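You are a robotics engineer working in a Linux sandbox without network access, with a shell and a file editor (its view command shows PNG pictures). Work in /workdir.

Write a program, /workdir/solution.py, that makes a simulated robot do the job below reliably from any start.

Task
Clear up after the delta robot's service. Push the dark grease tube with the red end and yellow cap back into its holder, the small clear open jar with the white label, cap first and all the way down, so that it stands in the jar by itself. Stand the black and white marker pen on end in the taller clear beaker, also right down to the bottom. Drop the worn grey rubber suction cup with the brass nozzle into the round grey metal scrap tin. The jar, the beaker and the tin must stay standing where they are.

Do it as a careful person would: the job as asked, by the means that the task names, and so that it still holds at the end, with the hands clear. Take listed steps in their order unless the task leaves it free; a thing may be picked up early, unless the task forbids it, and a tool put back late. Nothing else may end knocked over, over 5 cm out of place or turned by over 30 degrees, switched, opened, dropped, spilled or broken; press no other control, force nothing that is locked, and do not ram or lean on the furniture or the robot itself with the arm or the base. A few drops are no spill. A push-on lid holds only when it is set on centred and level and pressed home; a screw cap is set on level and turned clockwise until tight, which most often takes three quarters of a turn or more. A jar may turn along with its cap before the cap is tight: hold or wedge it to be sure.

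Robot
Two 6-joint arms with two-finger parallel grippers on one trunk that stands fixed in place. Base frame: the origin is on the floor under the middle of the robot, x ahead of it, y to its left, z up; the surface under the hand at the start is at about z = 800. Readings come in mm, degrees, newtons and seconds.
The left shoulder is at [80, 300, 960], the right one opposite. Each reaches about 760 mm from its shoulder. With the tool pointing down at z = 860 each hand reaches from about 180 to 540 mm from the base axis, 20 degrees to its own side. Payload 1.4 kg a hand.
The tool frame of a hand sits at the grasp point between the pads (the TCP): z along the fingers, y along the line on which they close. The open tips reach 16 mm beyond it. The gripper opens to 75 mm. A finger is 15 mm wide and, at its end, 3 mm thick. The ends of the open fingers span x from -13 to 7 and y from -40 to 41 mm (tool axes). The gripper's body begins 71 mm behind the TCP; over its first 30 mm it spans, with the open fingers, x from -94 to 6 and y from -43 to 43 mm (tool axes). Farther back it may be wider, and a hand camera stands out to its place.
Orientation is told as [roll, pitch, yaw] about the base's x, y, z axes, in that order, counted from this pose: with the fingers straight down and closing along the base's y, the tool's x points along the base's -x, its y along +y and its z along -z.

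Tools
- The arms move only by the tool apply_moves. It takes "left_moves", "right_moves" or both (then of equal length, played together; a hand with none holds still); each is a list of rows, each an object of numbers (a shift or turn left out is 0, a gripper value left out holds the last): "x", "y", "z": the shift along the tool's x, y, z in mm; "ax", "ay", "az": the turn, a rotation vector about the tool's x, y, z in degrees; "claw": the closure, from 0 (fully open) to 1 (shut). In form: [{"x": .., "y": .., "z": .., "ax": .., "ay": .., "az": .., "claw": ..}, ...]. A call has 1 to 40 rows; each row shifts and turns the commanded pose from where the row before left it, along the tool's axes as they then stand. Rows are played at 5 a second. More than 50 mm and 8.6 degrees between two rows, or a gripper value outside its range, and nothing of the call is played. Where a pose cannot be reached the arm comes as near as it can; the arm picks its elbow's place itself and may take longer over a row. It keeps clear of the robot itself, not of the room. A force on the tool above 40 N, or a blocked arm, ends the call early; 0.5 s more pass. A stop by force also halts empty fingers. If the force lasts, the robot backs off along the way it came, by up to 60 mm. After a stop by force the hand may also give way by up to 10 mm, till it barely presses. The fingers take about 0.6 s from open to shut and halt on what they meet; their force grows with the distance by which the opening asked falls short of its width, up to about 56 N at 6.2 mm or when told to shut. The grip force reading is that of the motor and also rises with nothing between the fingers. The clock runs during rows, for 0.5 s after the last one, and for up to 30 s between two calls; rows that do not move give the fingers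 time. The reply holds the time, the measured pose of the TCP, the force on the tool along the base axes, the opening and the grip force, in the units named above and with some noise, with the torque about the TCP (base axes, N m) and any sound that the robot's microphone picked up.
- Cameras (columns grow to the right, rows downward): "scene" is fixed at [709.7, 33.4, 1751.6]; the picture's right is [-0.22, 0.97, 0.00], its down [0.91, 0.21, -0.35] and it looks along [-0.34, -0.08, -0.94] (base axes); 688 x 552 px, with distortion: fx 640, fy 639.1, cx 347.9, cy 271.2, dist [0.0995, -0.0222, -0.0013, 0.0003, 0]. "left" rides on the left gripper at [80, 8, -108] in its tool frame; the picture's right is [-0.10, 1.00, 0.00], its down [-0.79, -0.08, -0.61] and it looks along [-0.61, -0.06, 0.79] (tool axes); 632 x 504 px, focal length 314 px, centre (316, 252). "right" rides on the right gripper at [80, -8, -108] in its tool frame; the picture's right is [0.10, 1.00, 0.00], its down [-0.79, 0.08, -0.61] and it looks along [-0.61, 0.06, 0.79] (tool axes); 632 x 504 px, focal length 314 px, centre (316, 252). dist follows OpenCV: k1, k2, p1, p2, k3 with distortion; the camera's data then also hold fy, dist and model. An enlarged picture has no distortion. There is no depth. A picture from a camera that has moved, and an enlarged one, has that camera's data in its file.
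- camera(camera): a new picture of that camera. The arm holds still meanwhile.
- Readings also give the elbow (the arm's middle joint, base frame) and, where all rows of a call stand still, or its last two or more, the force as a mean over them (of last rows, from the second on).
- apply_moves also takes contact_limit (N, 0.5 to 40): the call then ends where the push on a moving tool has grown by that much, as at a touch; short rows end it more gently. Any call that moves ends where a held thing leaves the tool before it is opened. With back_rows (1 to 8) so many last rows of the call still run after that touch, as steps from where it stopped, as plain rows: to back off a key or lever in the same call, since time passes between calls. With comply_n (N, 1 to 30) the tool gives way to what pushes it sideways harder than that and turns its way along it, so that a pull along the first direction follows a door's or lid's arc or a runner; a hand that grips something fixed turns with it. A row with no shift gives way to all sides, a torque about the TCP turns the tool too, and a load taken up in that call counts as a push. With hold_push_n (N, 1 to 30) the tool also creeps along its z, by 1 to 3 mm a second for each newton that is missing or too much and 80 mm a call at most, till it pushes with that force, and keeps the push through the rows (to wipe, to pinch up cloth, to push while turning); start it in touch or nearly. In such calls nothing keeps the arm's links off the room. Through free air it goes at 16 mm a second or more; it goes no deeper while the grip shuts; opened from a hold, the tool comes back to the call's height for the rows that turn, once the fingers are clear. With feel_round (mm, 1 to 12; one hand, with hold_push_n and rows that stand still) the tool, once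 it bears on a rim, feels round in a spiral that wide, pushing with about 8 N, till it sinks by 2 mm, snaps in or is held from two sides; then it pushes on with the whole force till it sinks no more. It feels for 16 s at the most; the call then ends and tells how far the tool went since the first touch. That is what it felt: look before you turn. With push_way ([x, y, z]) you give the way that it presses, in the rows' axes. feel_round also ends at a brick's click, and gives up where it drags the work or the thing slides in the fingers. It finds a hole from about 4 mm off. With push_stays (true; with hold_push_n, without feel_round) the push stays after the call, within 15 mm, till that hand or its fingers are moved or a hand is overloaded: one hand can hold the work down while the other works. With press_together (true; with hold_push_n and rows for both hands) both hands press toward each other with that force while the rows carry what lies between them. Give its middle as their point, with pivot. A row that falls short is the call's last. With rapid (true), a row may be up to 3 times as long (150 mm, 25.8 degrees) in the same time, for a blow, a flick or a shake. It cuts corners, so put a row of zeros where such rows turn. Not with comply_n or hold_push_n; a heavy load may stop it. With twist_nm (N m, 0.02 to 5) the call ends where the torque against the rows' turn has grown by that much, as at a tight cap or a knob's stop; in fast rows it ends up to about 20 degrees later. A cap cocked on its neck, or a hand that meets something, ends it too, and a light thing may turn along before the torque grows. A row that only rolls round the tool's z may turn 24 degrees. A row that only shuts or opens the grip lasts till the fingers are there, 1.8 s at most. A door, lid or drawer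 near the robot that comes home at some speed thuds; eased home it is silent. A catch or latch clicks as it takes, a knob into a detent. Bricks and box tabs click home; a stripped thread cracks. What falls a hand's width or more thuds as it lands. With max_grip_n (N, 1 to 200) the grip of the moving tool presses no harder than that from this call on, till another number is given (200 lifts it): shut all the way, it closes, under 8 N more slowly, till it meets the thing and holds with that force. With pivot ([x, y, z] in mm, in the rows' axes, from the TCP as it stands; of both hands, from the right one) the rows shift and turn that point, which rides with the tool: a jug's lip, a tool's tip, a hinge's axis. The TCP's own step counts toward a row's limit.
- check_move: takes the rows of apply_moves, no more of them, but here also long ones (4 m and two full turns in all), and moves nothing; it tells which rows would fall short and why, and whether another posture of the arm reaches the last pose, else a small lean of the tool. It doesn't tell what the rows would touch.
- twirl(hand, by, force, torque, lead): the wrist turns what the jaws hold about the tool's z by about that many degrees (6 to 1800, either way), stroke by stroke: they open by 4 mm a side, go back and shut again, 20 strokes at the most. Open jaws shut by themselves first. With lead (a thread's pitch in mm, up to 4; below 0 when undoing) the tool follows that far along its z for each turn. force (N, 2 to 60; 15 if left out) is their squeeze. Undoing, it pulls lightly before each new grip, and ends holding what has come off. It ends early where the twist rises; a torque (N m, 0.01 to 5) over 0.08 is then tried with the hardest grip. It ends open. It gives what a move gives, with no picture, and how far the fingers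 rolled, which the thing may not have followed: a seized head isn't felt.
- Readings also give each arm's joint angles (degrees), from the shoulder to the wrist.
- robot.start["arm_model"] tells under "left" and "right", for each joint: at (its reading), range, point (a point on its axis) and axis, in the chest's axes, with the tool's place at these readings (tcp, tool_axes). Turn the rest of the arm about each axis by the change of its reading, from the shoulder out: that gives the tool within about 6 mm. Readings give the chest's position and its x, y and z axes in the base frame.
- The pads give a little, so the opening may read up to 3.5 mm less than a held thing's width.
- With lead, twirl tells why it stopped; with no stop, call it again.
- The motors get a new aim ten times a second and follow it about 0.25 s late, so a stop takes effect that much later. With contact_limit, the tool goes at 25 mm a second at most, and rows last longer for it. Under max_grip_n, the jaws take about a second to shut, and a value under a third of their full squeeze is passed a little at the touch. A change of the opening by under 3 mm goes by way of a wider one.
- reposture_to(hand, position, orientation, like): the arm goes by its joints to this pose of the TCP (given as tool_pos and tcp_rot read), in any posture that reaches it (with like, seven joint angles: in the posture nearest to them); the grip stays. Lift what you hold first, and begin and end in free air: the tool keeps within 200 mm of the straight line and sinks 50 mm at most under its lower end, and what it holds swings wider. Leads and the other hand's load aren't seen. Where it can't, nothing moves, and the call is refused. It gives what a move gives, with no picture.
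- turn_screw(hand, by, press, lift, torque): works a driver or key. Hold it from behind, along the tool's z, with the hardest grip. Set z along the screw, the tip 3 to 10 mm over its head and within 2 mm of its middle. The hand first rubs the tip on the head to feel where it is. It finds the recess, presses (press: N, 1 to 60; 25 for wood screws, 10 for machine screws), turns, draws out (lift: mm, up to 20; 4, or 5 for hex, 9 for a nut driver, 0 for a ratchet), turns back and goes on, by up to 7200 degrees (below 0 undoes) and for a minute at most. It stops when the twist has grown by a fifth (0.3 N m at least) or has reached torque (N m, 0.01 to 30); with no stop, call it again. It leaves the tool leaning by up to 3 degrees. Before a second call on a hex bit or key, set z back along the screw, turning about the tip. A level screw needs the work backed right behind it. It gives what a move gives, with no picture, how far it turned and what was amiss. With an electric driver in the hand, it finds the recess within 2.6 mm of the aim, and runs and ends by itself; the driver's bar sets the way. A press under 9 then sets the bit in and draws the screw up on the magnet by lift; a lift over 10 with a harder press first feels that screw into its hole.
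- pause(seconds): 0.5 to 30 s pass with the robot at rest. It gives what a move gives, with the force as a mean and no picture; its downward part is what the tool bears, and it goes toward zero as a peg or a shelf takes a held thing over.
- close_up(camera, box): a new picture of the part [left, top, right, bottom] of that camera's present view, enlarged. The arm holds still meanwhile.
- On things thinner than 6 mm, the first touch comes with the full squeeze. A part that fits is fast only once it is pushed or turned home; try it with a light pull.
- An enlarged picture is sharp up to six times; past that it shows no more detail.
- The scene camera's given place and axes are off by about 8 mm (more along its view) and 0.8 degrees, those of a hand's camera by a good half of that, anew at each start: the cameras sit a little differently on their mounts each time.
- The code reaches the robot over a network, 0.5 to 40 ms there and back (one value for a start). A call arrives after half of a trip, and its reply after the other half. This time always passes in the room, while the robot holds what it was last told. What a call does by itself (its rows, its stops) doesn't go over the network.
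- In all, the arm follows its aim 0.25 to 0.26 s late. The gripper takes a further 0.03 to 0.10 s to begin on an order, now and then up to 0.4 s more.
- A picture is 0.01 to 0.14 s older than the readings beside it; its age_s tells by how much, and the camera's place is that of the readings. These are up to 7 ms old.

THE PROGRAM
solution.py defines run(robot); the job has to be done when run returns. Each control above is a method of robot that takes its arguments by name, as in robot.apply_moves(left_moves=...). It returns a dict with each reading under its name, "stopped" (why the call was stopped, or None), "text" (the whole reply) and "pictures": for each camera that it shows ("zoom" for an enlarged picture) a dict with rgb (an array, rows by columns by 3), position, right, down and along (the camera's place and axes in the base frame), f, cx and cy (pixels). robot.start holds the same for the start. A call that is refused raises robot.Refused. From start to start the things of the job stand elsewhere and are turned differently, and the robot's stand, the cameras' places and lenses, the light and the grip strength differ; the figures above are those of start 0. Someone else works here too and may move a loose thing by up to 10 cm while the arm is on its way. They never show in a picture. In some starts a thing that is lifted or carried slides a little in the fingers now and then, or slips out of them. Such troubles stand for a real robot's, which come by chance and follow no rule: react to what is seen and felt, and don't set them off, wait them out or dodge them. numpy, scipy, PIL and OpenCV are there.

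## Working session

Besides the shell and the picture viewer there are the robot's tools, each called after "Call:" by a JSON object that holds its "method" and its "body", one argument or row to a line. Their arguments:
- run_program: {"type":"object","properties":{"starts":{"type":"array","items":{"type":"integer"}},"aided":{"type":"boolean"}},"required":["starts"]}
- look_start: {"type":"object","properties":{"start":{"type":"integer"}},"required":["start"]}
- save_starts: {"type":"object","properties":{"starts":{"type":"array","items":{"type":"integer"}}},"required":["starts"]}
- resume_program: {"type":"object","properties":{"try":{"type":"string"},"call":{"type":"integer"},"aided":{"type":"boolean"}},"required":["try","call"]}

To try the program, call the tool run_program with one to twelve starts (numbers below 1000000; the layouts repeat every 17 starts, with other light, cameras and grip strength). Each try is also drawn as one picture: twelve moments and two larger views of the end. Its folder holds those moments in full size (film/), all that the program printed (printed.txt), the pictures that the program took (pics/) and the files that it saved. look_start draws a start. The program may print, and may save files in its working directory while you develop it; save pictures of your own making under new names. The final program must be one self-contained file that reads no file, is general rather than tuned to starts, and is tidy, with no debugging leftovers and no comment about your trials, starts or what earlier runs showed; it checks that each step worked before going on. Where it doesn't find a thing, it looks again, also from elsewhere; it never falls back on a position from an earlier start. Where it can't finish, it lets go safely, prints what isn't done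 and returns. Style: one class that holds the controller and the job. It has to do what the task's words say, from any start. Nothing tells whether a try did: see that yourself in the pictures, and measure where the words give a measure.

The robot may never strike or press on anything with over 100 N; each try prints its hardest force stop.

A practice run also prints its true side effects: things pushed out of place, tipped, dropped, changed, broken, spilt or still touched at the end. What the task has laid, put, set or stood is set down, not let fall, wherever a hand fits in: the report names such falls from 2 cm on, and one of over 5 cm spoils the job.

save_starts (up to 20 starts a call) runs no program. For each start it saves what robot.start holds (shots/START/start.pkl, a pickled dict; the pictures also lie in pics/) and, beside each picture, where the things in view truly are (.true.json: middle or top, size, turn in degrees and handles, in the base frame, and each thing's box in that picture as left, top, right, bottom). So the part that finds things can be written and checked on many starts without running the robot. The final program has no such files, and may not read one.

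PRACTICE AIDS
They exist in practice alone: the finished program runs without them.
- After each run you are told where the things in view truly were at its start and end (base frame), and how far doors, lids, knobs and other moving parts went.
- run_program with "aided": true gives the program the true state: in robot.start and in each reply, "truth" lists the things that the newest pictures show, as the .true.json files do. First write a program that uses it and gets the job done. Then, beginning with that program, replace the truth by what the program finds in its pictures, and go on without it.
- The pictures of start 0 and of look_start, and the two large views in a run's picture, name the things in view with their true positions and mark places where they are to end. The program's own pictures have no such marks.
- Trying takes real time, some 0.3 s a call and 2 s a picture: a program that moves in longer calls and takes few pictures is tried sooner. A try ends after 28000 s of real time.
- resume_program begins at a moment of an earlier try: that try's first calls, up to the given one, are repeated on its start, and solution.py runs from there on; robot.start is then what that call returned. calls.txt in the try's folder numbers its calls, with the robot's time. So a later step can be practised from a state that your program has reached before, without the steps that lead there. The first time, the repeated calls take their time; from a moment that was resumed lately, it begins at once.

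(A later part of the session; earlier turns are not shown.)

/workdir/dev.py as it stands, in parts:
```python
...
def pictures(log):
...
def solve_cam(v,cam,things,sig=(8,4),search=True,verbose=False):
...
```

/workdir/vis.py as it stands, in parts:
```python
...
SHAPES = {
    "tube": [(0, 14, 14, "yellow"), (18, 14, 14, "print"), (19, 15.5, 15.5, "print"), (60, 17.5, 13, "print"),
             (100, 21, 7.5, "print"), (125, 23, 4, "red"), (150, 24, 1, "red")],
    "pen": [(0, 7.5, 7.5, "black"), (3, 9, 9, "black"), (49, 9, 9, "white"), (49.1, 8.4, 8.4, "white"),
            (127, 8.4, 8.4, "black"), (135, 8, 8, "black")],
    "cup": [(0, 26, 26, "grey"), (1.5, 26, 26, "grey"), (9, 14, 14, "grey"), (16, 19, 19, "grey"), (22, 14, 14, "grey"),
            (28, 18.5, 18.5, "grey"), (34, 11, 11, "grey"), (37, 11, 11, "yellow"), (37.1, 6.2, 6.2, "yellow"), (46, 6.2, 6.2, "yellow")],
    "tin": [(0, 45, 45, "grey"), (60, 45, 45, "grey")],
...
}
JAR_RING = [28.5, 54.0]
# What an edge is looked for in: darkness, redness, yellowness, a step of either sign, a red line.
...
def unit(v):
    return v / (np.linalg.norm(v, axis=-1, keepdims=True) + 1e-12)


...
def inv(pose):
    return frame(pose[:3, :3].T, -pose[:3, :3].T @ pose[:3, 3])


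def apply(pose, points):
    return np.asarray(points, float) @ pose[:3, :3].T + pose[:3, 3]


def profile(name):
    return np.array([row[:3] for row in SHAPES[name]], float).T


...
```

Call:
{"method": "run_program", "body": {
  "starts": [0,1,2,7,12],
  "aided": true
}}

```text
start 0: the program ran to its end; ended at 126 s after 92 calls; force stops 0; side effects: none; picture: runs/006_start0/film.png
truly, at the start (base frame, mm): grease tube middle [420.0, 150.0, 875.0], turned -90.0 degrees; nut jar middle [480.0, 20.0, 834.0], turned -90.0 degrees; worn suction cup middle [551.0, -209.0, 823.0], turned 54.0 degrees; scrap tin middle [653.0, -75.0, 830.0], turned -160.0 degrees; marker pen middle [370.0, -120.0, 809.0], turned -90.0 degrees; water beaker middle [506.0, -97.0, 850.0], turned 136.0 degrees; down key middle [538.0, -342.0, 867.0], slid to -0.0 (shut 0.0, open 4.0); out key middle [530.0, -435.0, 867.0], slid to -0.0 (shut 0.0, open 4.0); jog-left key middle [574.0, -392.0, 867.0], slid to -0.0 (shut 0.0, open 4.0); red reject tray middle [590.0, 300.0, 815.0], turned -93.0 degrees; up key middle [608.0, -342.0, 867.0], slid to -0.0 (shut 0.0, open 4.0); spray bottle middle [550.0, 460.0, 935.0], turned -10.0 degrees; jog-right key middle [574.0, -478.0, 867.0], slid to -0.0 (shut 0.0, open 4.0); in key middle [616.0, -435.0, 867.0], slid to -0.0 (shut 0.0, open 4.0); sample tile middle [590.0, 135.0, 809.0], turned -89.0 degrees; blue tile tray middle [590.0, 135.0, 815.0], turned -88.0 degrees
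truly, at the end (base frame, mm): grease tube middle [420.0, 150.0, 875.0], turned -90.0 degrees; nut jar middle [480.0, 20.0, 834.0], turned -90.0 degrees; worn suction cup middle [551.0, -209.0, 823.0], turned 54.0 degrees; scrap tin middle [653.0, -75.0, 830.0], turned -160.0 degrees; marker pen middle [370.0, -120.0, 809.0], turned -90.0 degrees; water beaker middle [506.0, -97.0, 850.0], turned 136.0 degrees; down key middle [538.0, -342.0, 867.0], slid to -0.0 (shut 0.0, open 4.0); out key middle [530.0, -435.0, 867.0], slid to -0.0 (shut 0.0, open 4.0); spray bottle middle [550.0, 460.0, 935.0], turned -10.0 degrees; jog-left key middle [574.0, -392.0, 867.0], slid to -0.0 (shut 0.0, open 4.0); up key middle [608.0, -342.0, 867.0], slid to -0.0 (shut 0.0, open 4.0); home key middle [538.0, -530.0, 867.0], slid to -0.0 (shut 0.0, open 4.0); jog-right key middle [574.0, -478.0, 867.0], slid to -0.0 (shut 0.0, open 4.0); red reject tray middle [590.0, 300.0, 815.0], turned -93.0 degrees; in key middle [616.0, -435.0, 867.0], slid to -0.0 (shut 0.0, open 4.0); sample tile middle [590.0, 135.0, 809.0], turned -89.0 degrees
truly, parts that move: down key slides from 0 (shut) to 4 (open) mm: -0 at the start, -0 to -0 on the way, -0 at the end; out key slides from 0 (shut) to 4 (open) mm: -0 at the start, -0 to -0 on the way, -0 at the end; jog-left key slides from 0 (shut) to 4 (open) mm: -0 at the start, -0 to -0 on the way, -0 at the end; up key slides from 0 (shut) to 4 (open) mm: -0 at the start, -0 to -0 on the way, -0 at the end; jog-right key slides from 0 (shut) to 4 (open) mm: -0 at the start, -0 to -0 on the way, -0 at the end; in key slides from 0 (shut) to 4 (open) mm: -0 at the start, -0 to -0 on the way, -0 at the end; home key slides from 0 (shut) to 4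 (open) mm: -0 at the start, -0 to -0 on the way, -0 at the end; turn key slides from 0 (shut) to 4 (open) mm: -0 at the start, -0 to -0 on the way, -0 at the end
mera': 'right'} None ['right'] t None
## 74 apply_moves {} None [] t 103.3
   right want [ 319.7   -6.3 1038.8] err [ 2.8 -3.8  0.5] rot err [-0.1 -0.2 -0.1] F [-4.4, -6.8, -5.4] gap 75.1 0.0 q [50.6, 12.8, 0.0, 78.0, 64.8, 104.6, 33.3]
## 75 camera {'camera': 'right'} None ['right'] t None
## 76 apply_moves {} None [] t 105.5
   right want [ 332.7  -90.5 1005.9] err [-0.2  1.7 -0.5] rot err [-0.5  0.6  0.8] F [0.2, 2.0, 1.7] gap 75.1 0.0 q [41.3, -17.1, 0.0, 124.2, 27.4, 107.6, 43.7]
## 77 camera {'camera': 'right'} None ['right'] t None
## 78 apply_moves {} None [] t 107.5
   right want [375.7  30.1 986.3] err [ 0.2 -3.8  0.8] rot err [-0.2 -0.2 -0.2] F [-1.9, -3.9, -2.4] gap 75.1 0.1 q [46.7, 19.8, 0.0, 82.6, 52.3, 106.2, 72.0]
## 79 camera {'camera': 'right'} None ['right'] t None
## 80 apply_moves {} None [] t 110.8
   right want [ 512.7 -129.1  995.7] err [-3.  -0.2  0.8] rot err [ 0.   0.4 -0.1] F [-6.1, -1.9, -3.6] gap 75.1 0.0 q [23.6, 25.9, 0.0, 72.7, 48.6, 94.3, -15.0]
## 81 camera {'camera': 'right'} None ['right'] t None
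## 82 apply_moves {} None [] t 112.6
   right want [ 443.5 -195.5  985.1] err [ 1.4  3.  -4.7] rot err [0.2 0.8 0.4] F [2.9, 1.9, 1.1] gap 75.1 0.0 q [22.8, 8.8, 0.0, 99.2, 41.0, 102.5, -19.7]
## 83 camera {'camera': 'right'} None ['right'] t None
## 84 apply_moves {} None [] t 115.1
   right want [476.3 -95.1 999.7] err [-3.6 -0.   1.9] rot err [-0.4  0.2  0.3] F [-5.4, -1.3, -1.2] gap 75.1 0.0 q [19.9, 21.3, 0.0, 79.3, 46.4, 74.4, 10.6]
## 85 camera {'camera': 'right'} None ['right'] t None
## 86 apply_moves {} None [] t 117.3
   right want [ 385.2 -139.3 1005.8] err [ 0.4 -0.3  0.6] rot err [ 0.5 -0.  -0.1] F [-4.0, -3.9, -2.3] gap 75.1 0.1 q [28.1, 22.9, 0.0, 70.1, 78.4, 93.6, -1.8]
## 87 camera {'camera': 'right'} None ['right'] t None
## 88 apply_moves {} None [] t 119.5
   right want [ 470.9  -52.2 1018.4] err [-2.8 -4.3  1.6] rot err [-0.4  0.1 -0.7] F [-5.3, -3.9, -3.4] gap 75.1 0.1 q [34.0, 35.7, 0.0, 49.6, 70.8, 91.9, -28.0]
## 89 camera {'camera': 'right'} None ['right'] t None
## 90 apply_moves {} None [] t 123.8
   right want [ 302.4 -102.3 1035.4] err [3.6 2.8 0.3] rot err [ 0.3 -0.3  0.7] F [2.1, 0.8, 1.8] gap 75.1 0.1 q [46.0, -20.0, 0.0, 117.3, 45.9, 117.0, 73.6]
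## 91 camera {'camera': 'right'} None ['right'] t None
## 92 apply_moves {} None [] t 126.0
   right want [ 230. -300. 1020.] err [ 1.2  2.4 -3. ] rot err [-0.2  0.2 -0.1] F [-0.5, -1.5, -3.9] gap 75.1 0.1 q [1.2, -34.7, 0.0, 120.8, 69.1, 90.7, 1.1]

start 1: the program ran to its end; ended at 118 s after 92 calls; force stops 0; side effects: none; picture: runs/006_start1/film.png
truly, at the start (base frame, mm): grease tube middle [420.0, 200.0, 875.0], turned -90.0 degrees; nut jar middle [480.0, 70.0, 834.0], turned -90.0 degrees; worn suction cup middle [473.0, -233.0, 823.0], turned 51.0 degrees; scrap tin middle [719.0, -103.0, 830.0], turned -131.0 degrees; marker pen middle [370.0, -70.0, 809.0], turned -90.0 degrees; water beaker middle [569.0, -111.0, 850.0], turned -166.0 degrees; down key middle [538.0, -292.0, 867.0], slid to -0.0 (shut 0.0, open 4.0); up key middle [608.0, -292.0, 867.0], slid to -0.0 (shut 0.0, open 4.0); red reject tray middle [590.0, 350.0, 815.0], turned -93.0 degrees; jog-right key middle [574.0, -428.0, 867.0], slid to -0.0 (shut 0.0, open 4.0); home key middle [538.0, -480.0, 867.0], slid to -0.0 (shut 0.0, open 4.0); sample tile middle [590.0, 185.0, 809.0], turned -89.0 degrees; in key middle [616.0, -385.0, 867.0], slid to -0.0 (shut 0.0, open 4.0); blue tile tray middle [590.0, 185.0, 815.0], turned -88.0 degrees; spray bottle middle [550.0, 510.0, 935.0], turned -10.0 degrees; turn key middle [602.0, -480.0, 867.0], slid to -0.0 (shut 0.0, open 4.0)
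truly, at the end (base frame, mm): grease tube middle [420.0, 200.0, 875.0], turned -90.0 degrees; nut jar middle [480.0, 70.0, 834.0], turned -90.0 degrees; worn suction cup middle [473.0, -233.0, 823.0], turned 51.0 degrees; scrap tin middle [719.0, -103.0, 830.0], turned -131.0 degrees; marker pen middle [370.0, -70.0, 809.0], turned -90.0 degrees; water beaker middle [569.0, -111.0, 850.0], turned -166.0 degrees; down key middle [538.0, -292.0, 867.0], slid to -0.0 (shut 0.0, open 4.0); out key middle [530.0, -385.0, 867.0], slid to -0.0 (shut 0.0, open 4.0); spray bottle trigger middle [514.0, 516.0, 1025.0], turned to -0.0 degrees (shut 0.0, open 20.0); jog-left key middle [574.0, -342.0, 867.0], slid to -0.0 (shut 0.0, open 4.0); home key middle [538.0, -480.0, 867.0], slid to -0.0 (shut 0.0, open 4.0); jog-right key middle [574.0, -428.0, 867.0], slid to -0.0 (shut 0.0, open 4.0); spray bottle middle [550.0, 510.0, 935.0], turned -10.0 degrees; up key middle [608.0, -292.0, 867.0], slid to -0.0 (shut 0.0, open 4.0); cycle stop key middle [538.0, -535.0, 867.0], slid to -0.0 (shut 0.0, open 4.0); in key middle [616.0, -385.0, 867.0], slid to -0.0 (shut 0.0, open 4.0)
truly, parts that move: down key slides from 0 (shut) to 4 (open) mm: -0 at the start, -0 to -0 on the way, -0 at the end; up key slides from 0 (shut) to 4 (open) mm: -0 at the start, -0 to -0 on the way, -0 at the end; jog-right key slides from 0 (shut) to 4 (open) mm: -0 at the start, -0 to -0 on the way, -0 at the end; home key slides from 0 (shut) to 4 (open) mm: -0 at the start, -0 to -0 on the way, -0 at the end; in key slides from 0 (shut) to 4 (open) mm: -0 at the start, -0 to -0 on the way, -0 at the end; turn key slides from 0 (shut) to 4 (open) mm: -0 at the start, -0 to -0 on the way, -0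 at the end; cycle stop key slides from 0 (shut) to 4 (open) mm: -0 at the start, -0 to -0 on the way, -0 at the end; start key slides from 0 (shut) to 4 (open) mm: -0 at the start, -0 to -0 on the way, -0 at the end
ra {'camera': 'right'} None ['right'] t None
## 74 apply_moves {} None [] t 97.3
   right want [ 396.5 -208.7 1016.1] err [1.4 1.  0.4] rot err [-0.2  0.2  0.2] F [0.8, -0.2, 0.8] gap 75.0 0.0 q [15.5, -9.8, 0.0, 111.4, 45.3, 76.3, -72.6]
## 75 camera {'camera': 'right'} None ['right'] t None
## 76 apply_moves {} None [] t 99.7
   right want [ 437.4 -203.6 1003.5] err [-1.2 -1.3  1. ] rot err [ 0.2 -0.5  0.4] F [-5.0, -2.3, -2.3] gap 75.0 0.1 q [21.1, 15.3, 0.0, 83.1, 62.2, 97.6, -34.9]
## 77 camera {'camera': 'right'} None ['right'] t None
## 78 apply_moves {} None [] t 101.5
   right want [ 337.4 -216.6 1007.3] err [4.3 0.5 0.9] rot err [-0.1 -0.4  0.1] F [2.1, 2.5, 0.5] gap 75.0 0.0 q [17.9, -6.9, 0.0, 104.9, 63.1, 80.1, -54.1]
## 79 camera {'camera': 'right'} None ['right'] t None
## 80 apply_moves {} None [] t 103.3
   right want [ 272.9 -129.4  997. ] err [-0.1 -2.1 -0.1] rot err [-0.1 -0.   0.2] F [1.0, 1.4, 1.0] gap 75.0 0.1 q [51.9, -16.3, 0.0, 118.6, 50.9, 107.2, -19.9]
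## 81 camera {'camera': 'right'} None ['right'] t None
## 82 apply_moves {} None [] t 105.8
   right want [ 328.  -259.2 1016.4] err [0.1 0.4 1.7] rot err [-0.3 -0.4  0.2] F [0.0, 0.5, 0.7] gap 75.0 0.0 q [-6.3, -29.7, 0.0, 128.1, 39.8, 58.1, -28.1]
## 83 camera {'camera': 'right'} None ['right'] t None
## 84 apply_moves {} None [] t 108.0
   right want [ 281.9 -200.3 1021.9] err [ 1.5 -1.6 -1.3] rot err [-0.5 -0.6 -0.3] F [0.3, -0.9, -0.9] gap 75.0 0.0 q [-1.4, -27.2, 0.0, 125.8, 49.5, 51.4, -0.7]
## 85 camera {'camera': 'right'} None ['right'] t None
## 86 apply_moves {} None [] t 110.8
   right want [ 346.  -123.7 1009.6] err [-1.7 -2.4  0.3] rot err [ 0.2 -0.3  0.3] F [-3.3, -2.6, -2.1] gap 75.0 0.0 q [25.0, 5.1, 0.0, 92.9, 66.9, 89.1, 52.3]
## 87 camera {'camera': 'right'} None ['right'] t None
## 88 apply_moves {} None [] t 113.4
   right want [ 323.4  -37.8 1019.2] err [-0.  -1.7 -1.9] rot err [-0.3  0.5  0.1] F [1.9, 1.1, 0.8] gap 75.0 0.0 q [44.7, 1.2, 0.0, 98.2, 49.1, 97.4, 28.8]
## 89 camera {'camera': 'right'} None ['right'] t None
## 90 apply_moves {} None [] t 115.3
   right want [ 411.9 -149.9  985.9] err [-3.3 -1.4 -1.1] rot err [-0.  -0.1 -0.1] F [-3.1, -1.6, -2.3] gap 75.0 0.1 q [21.9, 6.1, 0.0, 99.2, 45.5, 87.9, 2.3]
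## 91 camera {'camera': 'right'} None ['right'] t None
## 92 apply_moves {} None [] t 117.6
   right want [ 230. -300. 1020.] err [ 4.  -2.7 -0.3] rot err [-0.1 -0.6 -0. ] F [2.2, 2.6, 1.1] gap 75.0 0.0 q [-0.9, -34.7, 0.0, 120.4, 68.6, 89.7, -0.8]

start 2: the program ran to its end; ended at 117 s after 92 calls; force stops 0; side effects: none; picture: runs/006_start2/film.png
truly, at the start (base frame, mm): grease tube middle [420.0, 200.0, 875.0], turned -90.0 degrees; nut jar middle [480.0, 70.0, 834.0], turned -90.0 degrees; worn suction cup middle [562.0, -187.0, 823.0], turned 107.0 degrees; scrap tin middle [630.0, 42.0, 830.0], turned 1.0 degrees; marker pen middle [370.0, -70.0, 809.0], turned -90.0 degrees; water beaker middle [473.0, -95.0, 850.0], turned 72.0 degrees; down key middle [538.0, -292.0, 867.0], slid to -0.0 (shut 0.0, open 4.0); jog-left key middle [574.0, -342.0, 867.0], slid to -0.0 (shut 0.0, open 4.0); up key middle [608.0, -292.0, 867.0], slid to -0.0 (shut 0.0, open 4.0); red reject tray middle [590.0, 350.0, 815.0], turned -93.0 degrees; home key middle [538.0, -480.0, 867.0], slid to -0.0 (shut 0.0, open 4.0); sample tile middle [590.0, 185.0, 809.0], turned -89.0 degrees; blue tile tray middle [590.0, 185.0, 815.0], turned -88.0 degrees; spray bottle middle [550.0, 510.0, 935.0], turned -10.0 degrees; turn key middle [602.0, -480.0, 867.0], slid to -0.0 (shut 0.0, open 4.0); cycle stop key middle [538.0, -535.0, 867.0], slid to -0.0 (shut 0.0, open 4.0)
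truly, at the end (base frame, mm): grease tube middle [420.0, 200.0, 875.0], turned -90.0 degrees; nut jar middle [480.0, 70.0, 834.0], turned -90.0 degrees; worn suction cup middle [562.0, -187.0, 823.0], turned 107.0 degrees; scrap tin middle [630.0, 42.0, 830.0], turned 1.0 degrees; marker pen middle [370.0, -70.0, 809.0], turned -90.0 degrees; water beaker middle [473.0, -95.0, 850.0], turned 72.0 degrees; down key middle [538.0, -292.0, 867.0], slid to -0.0 (shut 0.0, open 4.0); out key middle [530.0, -385.0, 867.0], slid to -0.0 (shut 0.0, open 4.0); jog-left key middle [574.0, -342.0, 867.0], slid to -0.0 (shut 0.0, open 4.0); home key middle [538.0, -480.0, 867.0], slid to -0.0 (shut 0.0, open 4.0); jog-right key middle [574.0, -428.0, 867.0], slid to -0.0 (shut 0.0, open 4.0); spray bottle middle [550.0, 510.0, 935.0], turned -10.0 degrees; up key middle [608.0, -292.0, 867.0], slid to -0.0 (shut 0.0, open 4.0); red reject tray middle [590.0, 350.0, 815.0], turned -93.0 degrees; cycle stop key middle [538.0, -535.0, 867.0], slid to -0.0 (shut 0.0, open 4.0); in key middle [616.0, -385.0, 867.0], slid to -0.0 (shut 0.0, open 4.0)
truly, parts that move: down key slides from 0 (shut) to 4 (open) mm: -0 at the start, -0 to -0 on the way, -0 at the end; jog-left key slides from 0 (shut) to 4 (open) mm: -0 at the start, -0 to -0 on the way, -0 at the end; up key slides from 0 (shut) to 4 (open) mm: -0 at the start, -0 to -0 on the way, -0 at the end; home key slides from 0 (shut) to 4 (open) mm: -0 at the start, -0 to -0 on the way, -0 at the end; turn key slides from 0 (shut) to 4 (open) mm: -0 at the start, -0 to -0 on the way, -0 at the end; cycle stop key slides from 0 (shut) to 4 (open) mm: -0 at the start, -0 to -0 on the way, -0 at the end; start key slides from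 0 (shut) to 4 (open) mm: -0 at the start, -0 to -0 on the way, -0 at the end; reset key slides from 0 (shut) to 4 (open) mm: -0 at the start, -0 to -0 on the way, -0 at the end
amera': 'right'} None ['right'] t None
## 74 apply_moves {} None [] t 95.8
   right want [ 442.4 -234.1 1005. ] err [-1.4  1.5  0.9] rot err [ 0.2 -0.3 -0.1] F [-4.5, -0.1, -1.8] gap 75.1 0.0 q [13.7, 22.6, 0.0, 70.8, 76.5, 86.6, -52.4]
## 75 camera {'camera': 'right'} None ['right'] t None
## 76 apply_moves {} None [] t 97.3
   right want [ 447.6 -166.2 1013.4] err [-0.  -2.2  2.5] rot err [-0.  -0.2  0.4] F [-2.7, -1.6, -2.0] gap 75.1 0.1 q [21.1, 26.1, 0.0, 63.5, 75.8, 86.1, -39.8]
## 77 camera {'camera': 'right'} None ['right'] t None
## 78 apply_moves {} None [] t 100.5
   right want [ 348.  -147.2  995.4] err [ 1.4 -0.3 -2.1] rot err [-0.5 -0.1  0.4] F [4.9, 0.1, 2.3] gap 75.1 0.1 q [10.0, -8.5, 0.0, 119.6, 34.9, 56.0, 10.9]
## 79 camera {'camera': 'right'} None ['right'] t None
## 80 apply_moves {} None [] t 103.0
   right want [ 279.5  -43.8 1005.1] err [-0.8 -1.1 -1.4] rot err [ 0.1 -0.3  0.3] F [-0.8, -2.1, -2.0] gap 75.1 0.0 q [47.7, -0.6, 0.0, 100.8, 61.4, 100.9, 75.1]
## 81 camera {'camera': 'right'} None ['right'] t None
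## 82 apply_moves {} None [] t 104.9
   right want [397.  -23.3 990.9] err [-3.6 -1.7  0.1] rot err [-0.2  0.  -0.2] F [-4.7, -3.2, -2.5] gap 75.1 0.1 q [39.3, 20.6, 0.0, 78.8, 56.5, 98.9, 39.2]
## 83 camera {'camera': 'right'} None ['right'] t None
## 84 apply_moves {} None [] t 107.0
   right want [ 287.6 -124.8 1036. ] err [ 1.9  1.3 -1.4] rot err [-0.1 -0.4 -0.2] F [1.6, 2.7, 2.6] gap 75.1 0.0 q [35.9, 1.5, 0.0, 89.7, 75.6, 93.4, 24.9]
## 85 camera {'camera': 'right'} None ['right'] t None
## 86 apply_moves {} None [] t 110.2
   right want [ 293.8  -54.1 1011.5] err [-0.3  0.2 -0.3] rot err [-0.3  0.1  0.3] F [1.3, 2.1, 1.3] gap 75.1 0.0 q [52.7, -19.9, 0.0, 126.3, 32.4, 117.1, 82.2]
## 87 camera {'camera': 'right'} None ['right'] t None
## 88 apply_moves {} None [] t 112.7
   right want [ 503.8 -105.2  999.8] err [ 0.1 -1.   6.7] rot err [ 0.  -1.4 -0.3] F [-0.7, -0.6, 1.4] gap 75.1 0.0 q [19.8, 45.2, 0.0, 35.7, 78.9, 84.4, 21.2]
## 89 camera {'camera': 'right'} None ['right'] t None
## 90 apply_moves {} None [] t 115.4
   right want [ 259.1 -183.7 1015.4] err [1.2 1.2 2.2] rot err [ 0.6 -0.7  0.4] F [1.3, -0.1, 1.7] gap 75.1 0.1 q [43.5, -46.9, 0.0, 137.6, 38.4, 111.7, 13.1]
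## 91 camera {'camera': 'right'} None ['right'] t None
## 92 apply_moves {} None [] t 117.2
   right want [ 230. -300. 1020.] err [-1.1 -0.3 -2.7] rot err [ 0.1 -0.  -0.5] F [0.2, 1.7, -2.9] gap 75.1 0.0 q [-0.1, -35.3, 0.0, 121.0, 69.4, 90.1, 0.4]

start 7: the program ran to its end; ended at 120 s after 92 calls; force stops 0; side effects: none; picture: runs/006_start7/film.png
truly, at the start (base frame, mm): grease tube middle [420.0, 250.0, 875.0], turned -90.0 degrees; nut jar middle [480.0, 120.0, 834.0], turned -90.0 degrees; worn suction cup middle [519.0, -153.0, 823.0], turned 87.0 degrees; scrap tin middle [592.0, 58.0, 830.0], turned 105.0 degrees; marker pen middle [370.0, -20.0, 809.0], turned -90.0 degrees; water beaker middle [609.0, -103.0, 850.0], turned 22.0 degrees; out key middle [530.0, -335.0, 867.0], slid to -0.0 (shut 0.0, open 4.0); down key middle [538.0, -242.0, 867.0], slid to -0.0 (shut 0.0, open 4.0); jog-left key middle [574.0, -292.0, 867.0], slid to -0.0 (shut 0.0, open 4.0); home key middle [538.0, -430.0, 867.0], slid to -0.0 (shut 0.0, open 4.0); jog-right key middle [574.0, -378.0, 867.0], slid to -0.0 (shut 0.0, open 4.0); up key middle [608.0, -242.0, 867.0], slid to -0.0 (shut 0.0, open 4.0); in key middle [616.0, -335.0, 867.0], slid to -0.0 (shut 0.0, open 4.0); cycle stop key middle [538.0, -485.0, 867.0], slid to -0.0 (shut 0.0, open 4.0); turn key middle [602.0, -430.0, 867.0], slid to -0.0 (shut 0.0, open 4.0); start key middle [602.0, -485.0, 867.0], slid to -0.0 (shut 0.0, open 4.0)
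truly, at the end (base frame, mm): grease tube middle [420.0, 250.0, 875.0], turned -90.0 degrees; nut jar middle [480.0, 120.0, 834.0], turned -90.0 degrees; worn suction cup middle [519.0, -153.0, 823.0], turned 87.0 degrees; scrap tin middle [592.0, 58.0, 830.0], turned 105.0 degrees; marker pen middle [370.0, -20.0, 809.0], turned -90.0 degrees; water beaker middle [609.0, -103.0, 850.0], turned 22.0 degrees; out key middle [530.0, -335.0, 867.0], slid to -0.0 (shut 0.0, open 4.0); down key middle [538.0, -242.0, 867.0], slid to -0.0 (shut 0.0, open 4.0); home key middle [538.0, -430.0, 867.0], slid to -0.0 (shut 0.0, open 4.0); jog-left key middle [574.0, -292.0, 867.0], slid to -0.0 (shut 0.0, open 4.0); jog-right key middle [574.0, -378.0, 867.0], slid to -0.0 (shut 0.0, open 4.0); cycle stop key middle [538.0, -485.0, 867.0], slid to -0.0 (shut 0.0, open 4.0); up key middle [608.0, -242.0, 867.0], slid to -0.0 (shut 0.0, open 4.0); in key middle [616.0, -335.0, 867.0], slid to -0.0 (shut 0.0, open 4.0); reset key middle [538.0, -540.0, 867.0], slid to -0.0 (shut 0.0, open 4.0); turn key middle [602.0, -430.0, 867.0], slid to -0.0 (shut 0.0, open 4.0)
truly, parts that move: out key slides from 0 (shut) to 4 (open) mm: -0 at the start, -0 to -0 on the way, -0 at the end; down key slides from 0 (shut) to 4 (open) mm: -0 at the start, -0 to -0 on the way, -0 at the end; jog-left key slides from 0 (shut) to 4 (open) mm: -0 at the start, -0 to -0 on the way, -0 at the end; home key slides from 0 (shut) to 4 (open) mm: -0 at the start, -0 to -0 on the way, -0 at the end; jog-right key slides from 0 (shut) to 4 (open) mm: -0 at the start, -0 to -0 on the way, -0 at the end; up key slides from 0 (shut) to 4 (open) mm: -0 at the start, -0 to -0 on the way, -0 at the end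; in key slides from 0 (shut) to 4 (open) mm: -0 at the start, -0 to -0 on the way, -0 at the end; cycle stop key slides from 0 (shut) to 4 (open) mm: -0 at the start, -0 to -0 on the way, -0 at the end
 {'camera': 'right'} None ['right'] t None
## 74 apply_moves {} None [] t 96.4
   right want [ 264.9 -136.8 1032.5] err [-1.7 -2.9 -0. ] rot err [-0.4  0.1  0.3] F [1.2, 0.7, 2.2] gap 75.0 0.0 q [35.4, -41.2, 0.0, 132.8, 37.1, 94.0, 33.8]
## 75 camera {'camera': 'right'} None ['right'] t None
## 76 apply_moves {} None [] t 99.4
   right want [308.3 -73.7 995.7] err [-2.  -0.1 -1.3] rot err [ 0.3  0.1 -0.2] F [-1.2, -4.2, -1.1] gap 75.0 0.0 q [47.4, -7.1, 0.0, 111.9, 42.1, 97.7, -7.7]
## 77 camera {'camera': 'right'} None ['right'] t None
## 78 apply_moves {} None [] t 101.3
   right want [ 361.  -188.8 1020.8] err [ 1.3  1.2 -3.8] rot err [0.2 0.5 0.3] F [-0.6, 0.4, -1.1] gap 75.0 0.0 q [31.9, -9.2, 0.0, 110.3, 46.3, 110.2, -9.6]
## 79 camera {'camera': 'right'} None ['right'] t None
## 80 apply_moves {} None [] t 103.8
   right want [ 407.7 -184.6 1025. ] err [-1.1 -0.4  4. ] rot err [-0.7 -0.5  0.3] F [-0.7, 0.0, 2.0] gap 75.0 0.0 q [8.8, -9.8, 0.0, 113.4, 30.9, 71.2, 10.1]
## 81 camera {'camera': 'right'} None ['right'] t None
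## 82 apply_moves {} None [] t 107.0
   right want [ 383.5 -203.7 1033. ] err [ 4.6  1.1 -0.7] rot err [-0.  -0.1 -0.2] F [2.4, 1.3, 1.3] gap 75.0 0.0 q [7.1, -16.2, 0.0, 117.9, 36.1, 58.3, -55.8]
## 83 camera {'camera': 'right'} None ['right'] t None
## 84 apply_moves {} None [] t 109.2
   right want [ 268.8 -103.6 1005.5] err [ 1.1  1.2 -2.1] rot err [ 0.3 -0.1  0.3] F [-1.4, -3.5, -2.2] gap 75.0 0.2 q [50.7, -6.4, 0.0, 106.1, 60.2, 96.6, -24.5]
## 85 camera {'camera': 'right'} None ['right'] t None
## 86 apply_moves {} None [] t 112.1
   right want [366.2 -47.1 989.5] err [-4.4 -2.4 -3.5] rot err [-0.4  0.1  0.8] F [-2.1, -2.9, -1.3] gap 75.0 0.1 q [47.2, 6.9, 0.0, 100.3, 41.8, 113.9, 23.1]
## 87 camera {'camera': 'right'} None ['right'] t None
## 88 apply_moves {} None [] t 114.4
   right want [287.3 -86.  993.4] err [ 1.7  0.7 -0.9] rot err [-0.2 -0.2 -0.3] F [1.3, 2.2, 1.3] gap 75.0 0.0 q [38.7, -13.1, 0.0, 117.8, 40.4, 80.1, -5.2]
## 89 camera {'camera': 'right'} None ['right'] t None
## 90 apply_moves {} None [] t 117.0
   right want [ 367.9  -49.2 1018.4] err [-2.3  0.6  1.4] rot err [ 0.3 -0.5  0.4] F [-4.9, -3.2, -2.9] gap 75.0 0.1 q [34.1, 20.2, 0.0, 72.1, 69.9, 84.5, 28.1]
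## 91 camera {'camera': 'right'} None ['right'] t None
## 92 apply_moves {} None [] t 119.5
   right want [ 230. -300. 1020.] err [ 0.  -1.2  4.2] rot err [-0.3 -0.8 -0. ] F [1.3, 0.7, 0.9] gap 75.0 0.2 q [-0.2, -35.3, 0.0, 119.6, 69.9, 90.1, -0.3]

start 12: the program ran to its end; ended at 127 s after 92 calls; force stops 0; side effects: none; picture: runs/006_start12/film.png
truly, at the start (base frame, mm): grease tube middle [420.0, 200.0, 875.0], turned -90.0 degrees; nut jar middle [480.0, 70.0, 834.0], turned -90.0 degrees; worn suction cup middle [549.0, -162.0, 823.0], turned -152.0 degrees; scrap tin middle [697.0, -98.0, 830.0], turned 7.0 degrees; marker pen middle [370.0, -70.0, 809.0], turned -90.0 degrees; water beaker middle [527.0, -23.0, 850.0], turned 8.0 degrees; down key middle [538.0, -292.0, 867.0], slid to -0.0 (shut 0.0, open 4.0); out key middle [530.0, -385.0, 867.0], slid to -0.0 (shut 0.0, open 4.0); jog-left key middle [574.0, -342.0, 867.0], slid to -0.0 (shut 0.0, open 4.0); red reject tray middle [590.0, 350.0, 815.0], turned -93.0 degrees; up key middle [608.0, -292.0, 867.0], slid to -0.0 (shut 0.0, open 4.0); jog-right key middle [574.0, -428.0, 867.0], slid to -0.0 (shut 0.0, open 4.0); home key middle [538.0, -480.0, 867.0], slid to -0.0 (shut 0.0, open 4.0); in key middle [616.0, -385.0, 867.0], slid to -0.0 (shut 0.0, open 4.0); sample tile middle [590.0, 185.0, 809.0], turned -89.0 degrees; blue tile tray middle [590.0, 185.0, 815.0], turned -88.0 degrees
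truly, at the end (base frame, mm): grease tube middle [420.0, 200.0, 875.0], turned -90.0 degrees; nut jar middle [480.0, 70.0, 834.0], turned -90.0 degrees; worn suction cup middle [549.0, -162.0, 823.0], turned -152.0 degrees; scrap tin middle [697.0, -98.0, 830.0], turned 7.0 degrees; marker pen middle [370.0, -70.0, 809.0], turned -90.0 degrees; water beaker middle [527.0, -23.0, 850.0], turned 8.0 degrees; down key middle [538.0, -292.0, 867.0], slid to -0.0 (shut 0.0, open 4.0); out key middle [530.0, -385.0, 867.0], slid to -0.0 (shut 0.0, open 4.0); jog-left key middle [574.0, -342.0, 867.0], slid to -0.0 (shut 0.0, open 4.0); home key middle [538.0, -480.0, 867.0], slid to -0.0 (shut 0.0, open 4.0); jog-right key middle [574.0, -428.0, 867.0], slid to -0.0 (shut 0.0, open 4.0); spray bottle middle [550.0, 510.0, 935.0], turned -10.0 degrees; up key middle [608.0, -292.0, 867.0], slid to -0.0 (shut 0.0, open 4.0); red reject tray middle [590.0, 350.0, 815.0], turned -93.0 degrees; cycle stop key middle [538.0, -535.0, 867.0], slid to -0.0 (shut 0.0, open 4.0); in key middle [616.0, -385.0, 867.0], slid to -0.0 (shut 0.0, open 4.0)
truly, parts that move: down key slides from 0 (shut) to 4 (open) mm: -0 at the start, -0 to -0 on the way, -0 at the end; out key slides from 0 (shut) to 4 (open) mm: -0 at the start, -0 to -0 on the way, -0 at the end; jog-left key slides from 0 (shut) to 4 (open) mm: -0 at the start, -0 to -0 on the way, -0 at the end; up key slides from 0 (shut) to 4 (open) mm: -0 at the start, -0 to -0 on the way, -0 at the end; jog-right key slides from 0 (shut) to 4 (open) mm: -0 at the start, -0 to -0 on the way, -0 at the end; home key slides from 0 (shut) to 4 (open) mm: -0 at the start, -0 to -0 on the way, -0 at the end; in key slides from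 0 (shut) to 4 (open) mm: -0 at the start, -0 to -0 on the way, -0 at the end; turn key slides from 0 (shut) to 4 (open) mm: -0 at the start, -0 to -0 on the way, -0 at the end

## 73 camera {'camera': 'right'} None ['right'] t None
## 74 apply_moves {} None [] t 102.4
   right want [ 378.9  -43.8 1006.9] err [ 0.4  0.3 -3.7] rot err [ 0.1  0.7 -0.1] F [3.5, 2.3, 1.6] gap 75.0 0.1 q [45.5, 18.5, 0.0, 79.7, 58.6, 105.0, -6.8]
## 75 camera {'camera': 'right'} None ['right'] t None
## 76 apply_moves {} None [] t 106.8
   right want [ 415.1 -136.7  987.7] err [ 0.7  1.4 -2.7] rot err [-0.6  0.1  0.6] F [3.7, 1.5, 1.4] gap 75.0 0.1 q [20.6, 20.9, 0.0, 78.2, 70.6, 93.7, 65.3]
## 77 camera {'camera': 'right'} None ['right'] t None
## 78 apply_moves {} None [] t 109.6
   right want [ 460.7 -183.6 1029.7] err [-1.1  0.2  0.7] rot err [-0.2  0.1 -0. ] F [-5.0, -0.9, -2.1] gap 75.0 0.2 q [15.5, 23.1, 0.0, 65.3, 69.8, 90.5, 9.8]
## 79 camera {'camera': 'right'} None ['right'] t None
## 80 apply_moves {} None [] t 112.2
   right want [ 315.7 -106.  1028. ] err [ 4.  -0.1 -2.1] rot err [0.2 0.1 0.2] F [3.4, 1.3, 1.0] gap 75.0 0.1 q [32.3, 5.6, 0.0, 87.8, 76.0, 95.5, 69.6]
## 81 camera {'camera': 'right'} None ['right'] t None
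## 82 apply_moves {} None [] t 114.8
   right want [ 255.2 -174.9 1023. ] err [0.2 1.4 0.6] rot err [0.  0.4 0.1] F [2.4, 0.4, 1.4] gap 75.0 0.1 q [33.6, -12.1, 0.0, 104.6, 73.4, 97.8, 27.0]
## 83 camera {'camera': 'right'} None ['right'] t None
## 84 apply_moves {} None [] t 117.2
   right want [ 269.3 -168.9  988.9] err [ 0.  -0.2  0.2] rot err [-0.3 -0.   0.3] F [1.4, 1.6, 1.8] gap 75.0 0.1 q [16.2, -38.4, 0.0, 139.1, 36.7, 76.1, 39.9]
## 85 camera {'camera': 'right'} None ['right'] t None
## 86 apply_moves {} None [] t 120.4
   right want [ 377.8 -157.  1008.2] err [-1.4 -0.4 -0. ] rot err [ 0.4 -0.1 -0.3] F [-3.1, -0.9, -2.7] gap 75.0 0.1 q [23.8, 9.4, 0.0, 87.5, 65.1, 85.1, -15.0]
## 87 camera {'camera': 'right'} None ['right'] t None
## 88 apply_moves {} None [] t 123.2
   right want [ 250.6 -190.1 1023.7] err [2.3 0.5 3.2] rot err [ 0.3 -0.5  0.5] F [2.0, -0.5, 2.9] gap 75.0 0.1 q [26.2, -47.7, 0.0, 133.8, 44.7, 92.1, 26.5]
## 89 camera {'camera': 'right'} None ['right'] t None
## 90 apply_moves {} None [] t 125.0
   right want [ 250.7 -127.  1024. ] err [ 1.3 -2.3 -2.4] rot err [-0.4 -0.2 -0.2] F [-1.0, -2.1, -2.4] gap 75.0 0.0 q [38.1, -23.4, 0.0, 116.9, 55.7, 93.3, 35.1]
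## 91 camera {'camera': 'right'} None ['right'] t None
## 92 apply_moves {} None [] t 126.8
   right want [ 230. -300. 1020.] err [2.6 0.3 1.7] rot err [-0.1 -0.7 -0.2] F [2.4, 2.3, 3.2] gap 75.0 0.0 q [0.2, -34.9, 0.0, 120.0, 69.2, 90.3, 0.4]
```

```bash
cd /workdir; python3 - <<'E'
s=open('vis.py').read()
s=s.replace('''(9, 14, 14, "grey"), (16, 19, 19, "grey"), (22, 14, 14, "grey"),
            (28, 18.5, 18.5, "grey"), (34, 11, 11, "grey"), (37, 11, 11, "yellow")''','''(9, 15, 15, "grey"), (16, 20, 20, "grey"), (22, 15, 15, "grey"),
            (28, 19.5, 19.5, "grey"), (34, 11, 11, "grey"), (37, 11, 11, "grey")''').replace("JAR_RING = [28.5, 54.0]","JAR_RING = [29.5, 53.0]")
open('vis.py','w').write(s)
E
cat > t3.py <<'E'
from dev import *
import vis,sys
data=[]
for s in [0,1,2,7,12]:
    log=pickle.load(open(f'runs/006_start{s}/log.pkl','rb'))
    sc=None; scene=None
    for v in pictures(log):
        if v.i==0 and v.cam!='scene': continue
        for P in [v.tr['pen']]:
            if abs(P[0,3]-370)<.01: P[0,3]+=1
        if v.zoom: r=solve_cam(v,sc,v.tr,(2,.2),False)
        else: r=solve_cam(v,v.given,v.tr)
        if r is None: continue
        if v.cam=='scene' and not v.zoom: sc=r.cam; continue
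        data.append(Record(s=s,cam=v.cam,r=r,tr=v.tr,o={k:x for k,x in v.o.items() if k!='pictures'},i=v.i,given=v.given,model=log[0][2]['arm_model']))
    print(s,len(data),flush=True)
pickle.dump(data,open('tmp/cal.pkl','wb'))
E
cat > t4.py <<'E'
from dev import *
data=pickle.load(open('tmp/cal.pkl','rb'))
idx={};k=0
for n in SHAPES:
    idx[n]=k; k+=3*len(SHAPES[n])
N=k
groups={}
for d in data:
    if d.cam!='scene' and len(d.r.obs)<3: continue
    groups.setdefault((d.s,d.cam,0 if d.cam=='scene' else d.i),[]).append(d)
H=np.eye(N)/2**2; g=np.zeros(N)
for key,ds in groups.items():
    A=[];B=[];r=[]
    for d in ds:
      for n,o in d.r.obs.items():
        T=inv(d.r.cam)@d.tr[n]; X=apply(T,o.points); e=(X*o.planes).sum(1)
        m=o.planes@T[:3,:3]; z,a,b=profile(n); J=np.zeros((len(X),N))
        if n=='jar':
            J[:,idx[n]]=m[:,2]; J[:,idx[n]+1]=(m[:,:2]*unit(o.points[:,:2])).sum(1)
        else:
          for j in range(len(z)):
            w=np.interp(o.points[:,2],z,np.eye(len(z))[j]); ca=o.points[:,0]/np.interp(o.points[:,2],z,a); sa=o.points[:,1]/np.interp(o.points[:,2],z,b)
            J[:,idx[n]+3*j]=w*m[:,2]*(0<j<len(z)-1 or n=='beaker' and j>0)
            if n=='tube': J[:,idx[n]+3*j+1]=w*m[:,0]*ca; J[:,idx[n]+3*j+2]=w*m[:,1]*sa
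            else: J[:,idx[n]+3*j+1]=w*(m[:,0]*ca+m[:,1]*sa)
        w=o.fit/o.sd/np.sqrt(1+(e/o.sd/1.5)**2)*0.3
        A.append(J*w[:,None]); B.append(np.c_[o.planes,np.cross(X,o.planes)]*w[:,None]); r.append(e*w)
    A,B,r=map(np.concatenate,(A,B,r))
    Q,_=np.linalg.qr(B); A=A-Q@(Q.T@A); r=r-Q@(Q.T@r)
    H+=A.T@A; g+=A.T@r
x=-np.linalg.solve(H,g); sd=np.sqrt(np.diag(np.linalg.inv(H)))
for n in SHAPES:
    if n=='jar': print('jar',JAR_RING[::-1]+x[idx[n]:idx[n]+2]); continue
    print(n)
    for j,row in enumerate(SHAPES[n]): print('   ',row,(np.array(row[:3])+x[idx[n]+3*j:idx[n]+3*j+3])[:3 if n=='tube' else 2],sd[idx[n]+3*j:idx[n]+3*j+3])
E
time python3 t3.py; python3 t4.py
```

```text
0 46
1 92
2 138
7 184
12 229
tube
    (0, 14, 14, 'yellow') [ 0.   14.09 14.18] [2.   0.23 0.21]
    (18, 14, 14, 'print') [19.26 13.92 14.11] [0.62 0.62 0.48]
    (19, 15.5, 15.5, 'print') [20.07 15.25 15.04] [0.51 0.26 0.25]
    (60, 17.5, 13, 'print') [60.65 17.03 14.07] [0.81 0.2  0.25]
    (100, 21, 7.5, 'print') [99.92 20.97  7.52] [0.74 0.19 0.32]
    (125, 23, 4, 'red') [125.08  22.58   3.66] [0.97 0.21 0.51]
    (150, 24, 1, 'red') [150.    24.13   0.36] [2.   0.27 0.21]
pen
    (0, 7.5, 7.5, 'black') [0.   7.13] [2.   0.16 2.  ]
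    (3, 9, 9, 'black') [3.23 8.95] [0.38 0.1  2.  ]
    (49, 9, 9, 'white') [48.84  8.68] [0.12 0.09 2.  ]
    (49.1, 8.4, 8.4, 'white') [48.75  8.43] [0.22 0.08 2.  ]
    (127, 8.4, 8.4, 'black') [127.2    8.16] [0.11 0.06 2.  ]
    (135, 8, 8, 'black') [135.    7.9] [2.  0.1 2. ]
cup
    (0, 26, 26, 'grey') [ 0.   25.94] [2.   0.06 2.  ]
    (1.5, 26, 26, 'grey') [ 0.59 26.02] [0.2  0.08 2.  ]
    (9, 15, 15, 'grey') [ 9.04 15.01] [1.75 1.02 2.  ]
    (16, 20, 20, 'grey') [15.34 19.98] [0.4  0.16 2.  ]
    (22, 15, 15, 'grey') [21.89 14.85] [1.11 1.09 2.  ]
    (28, 19.5, 19.5, 'grey') [27.21 19.44] [0.21 0.11 2.  ]
    (34, 11, 11, 'grey') [34.28 10.97] [1.63 1.06 2.  ]
    (37, 11, 11, 'grey') [36.32 11.05] [0.73 0.56 2.  ]
    (37.1, 6.2, 6.2, 'yellow') [37.28  6.22] [0.26 0.18 2.  ]
    (46, 6.2, 6.2, 'yellow') [46.    5.64] [2.   0.14 2.  ]
tin
    (0, 45, 45, 'grey') [ 0.   43.96] [2.   0.12 2.  ]
    (60, 45, 45, 'grey') [60.   44.41] [2.   0.07 2.  ]
beaker
    (0, 31, 31, 'glass') [ 0.   30.65] [2.   0.13 2.  ]
    (100, 38, 38, 'glass') [99.25 38.03] [0.53 0.08 2.  ]
jar [52.56 28.99]
real	1m29.363s
user	1m28.504s
sys	0m3.164s
```

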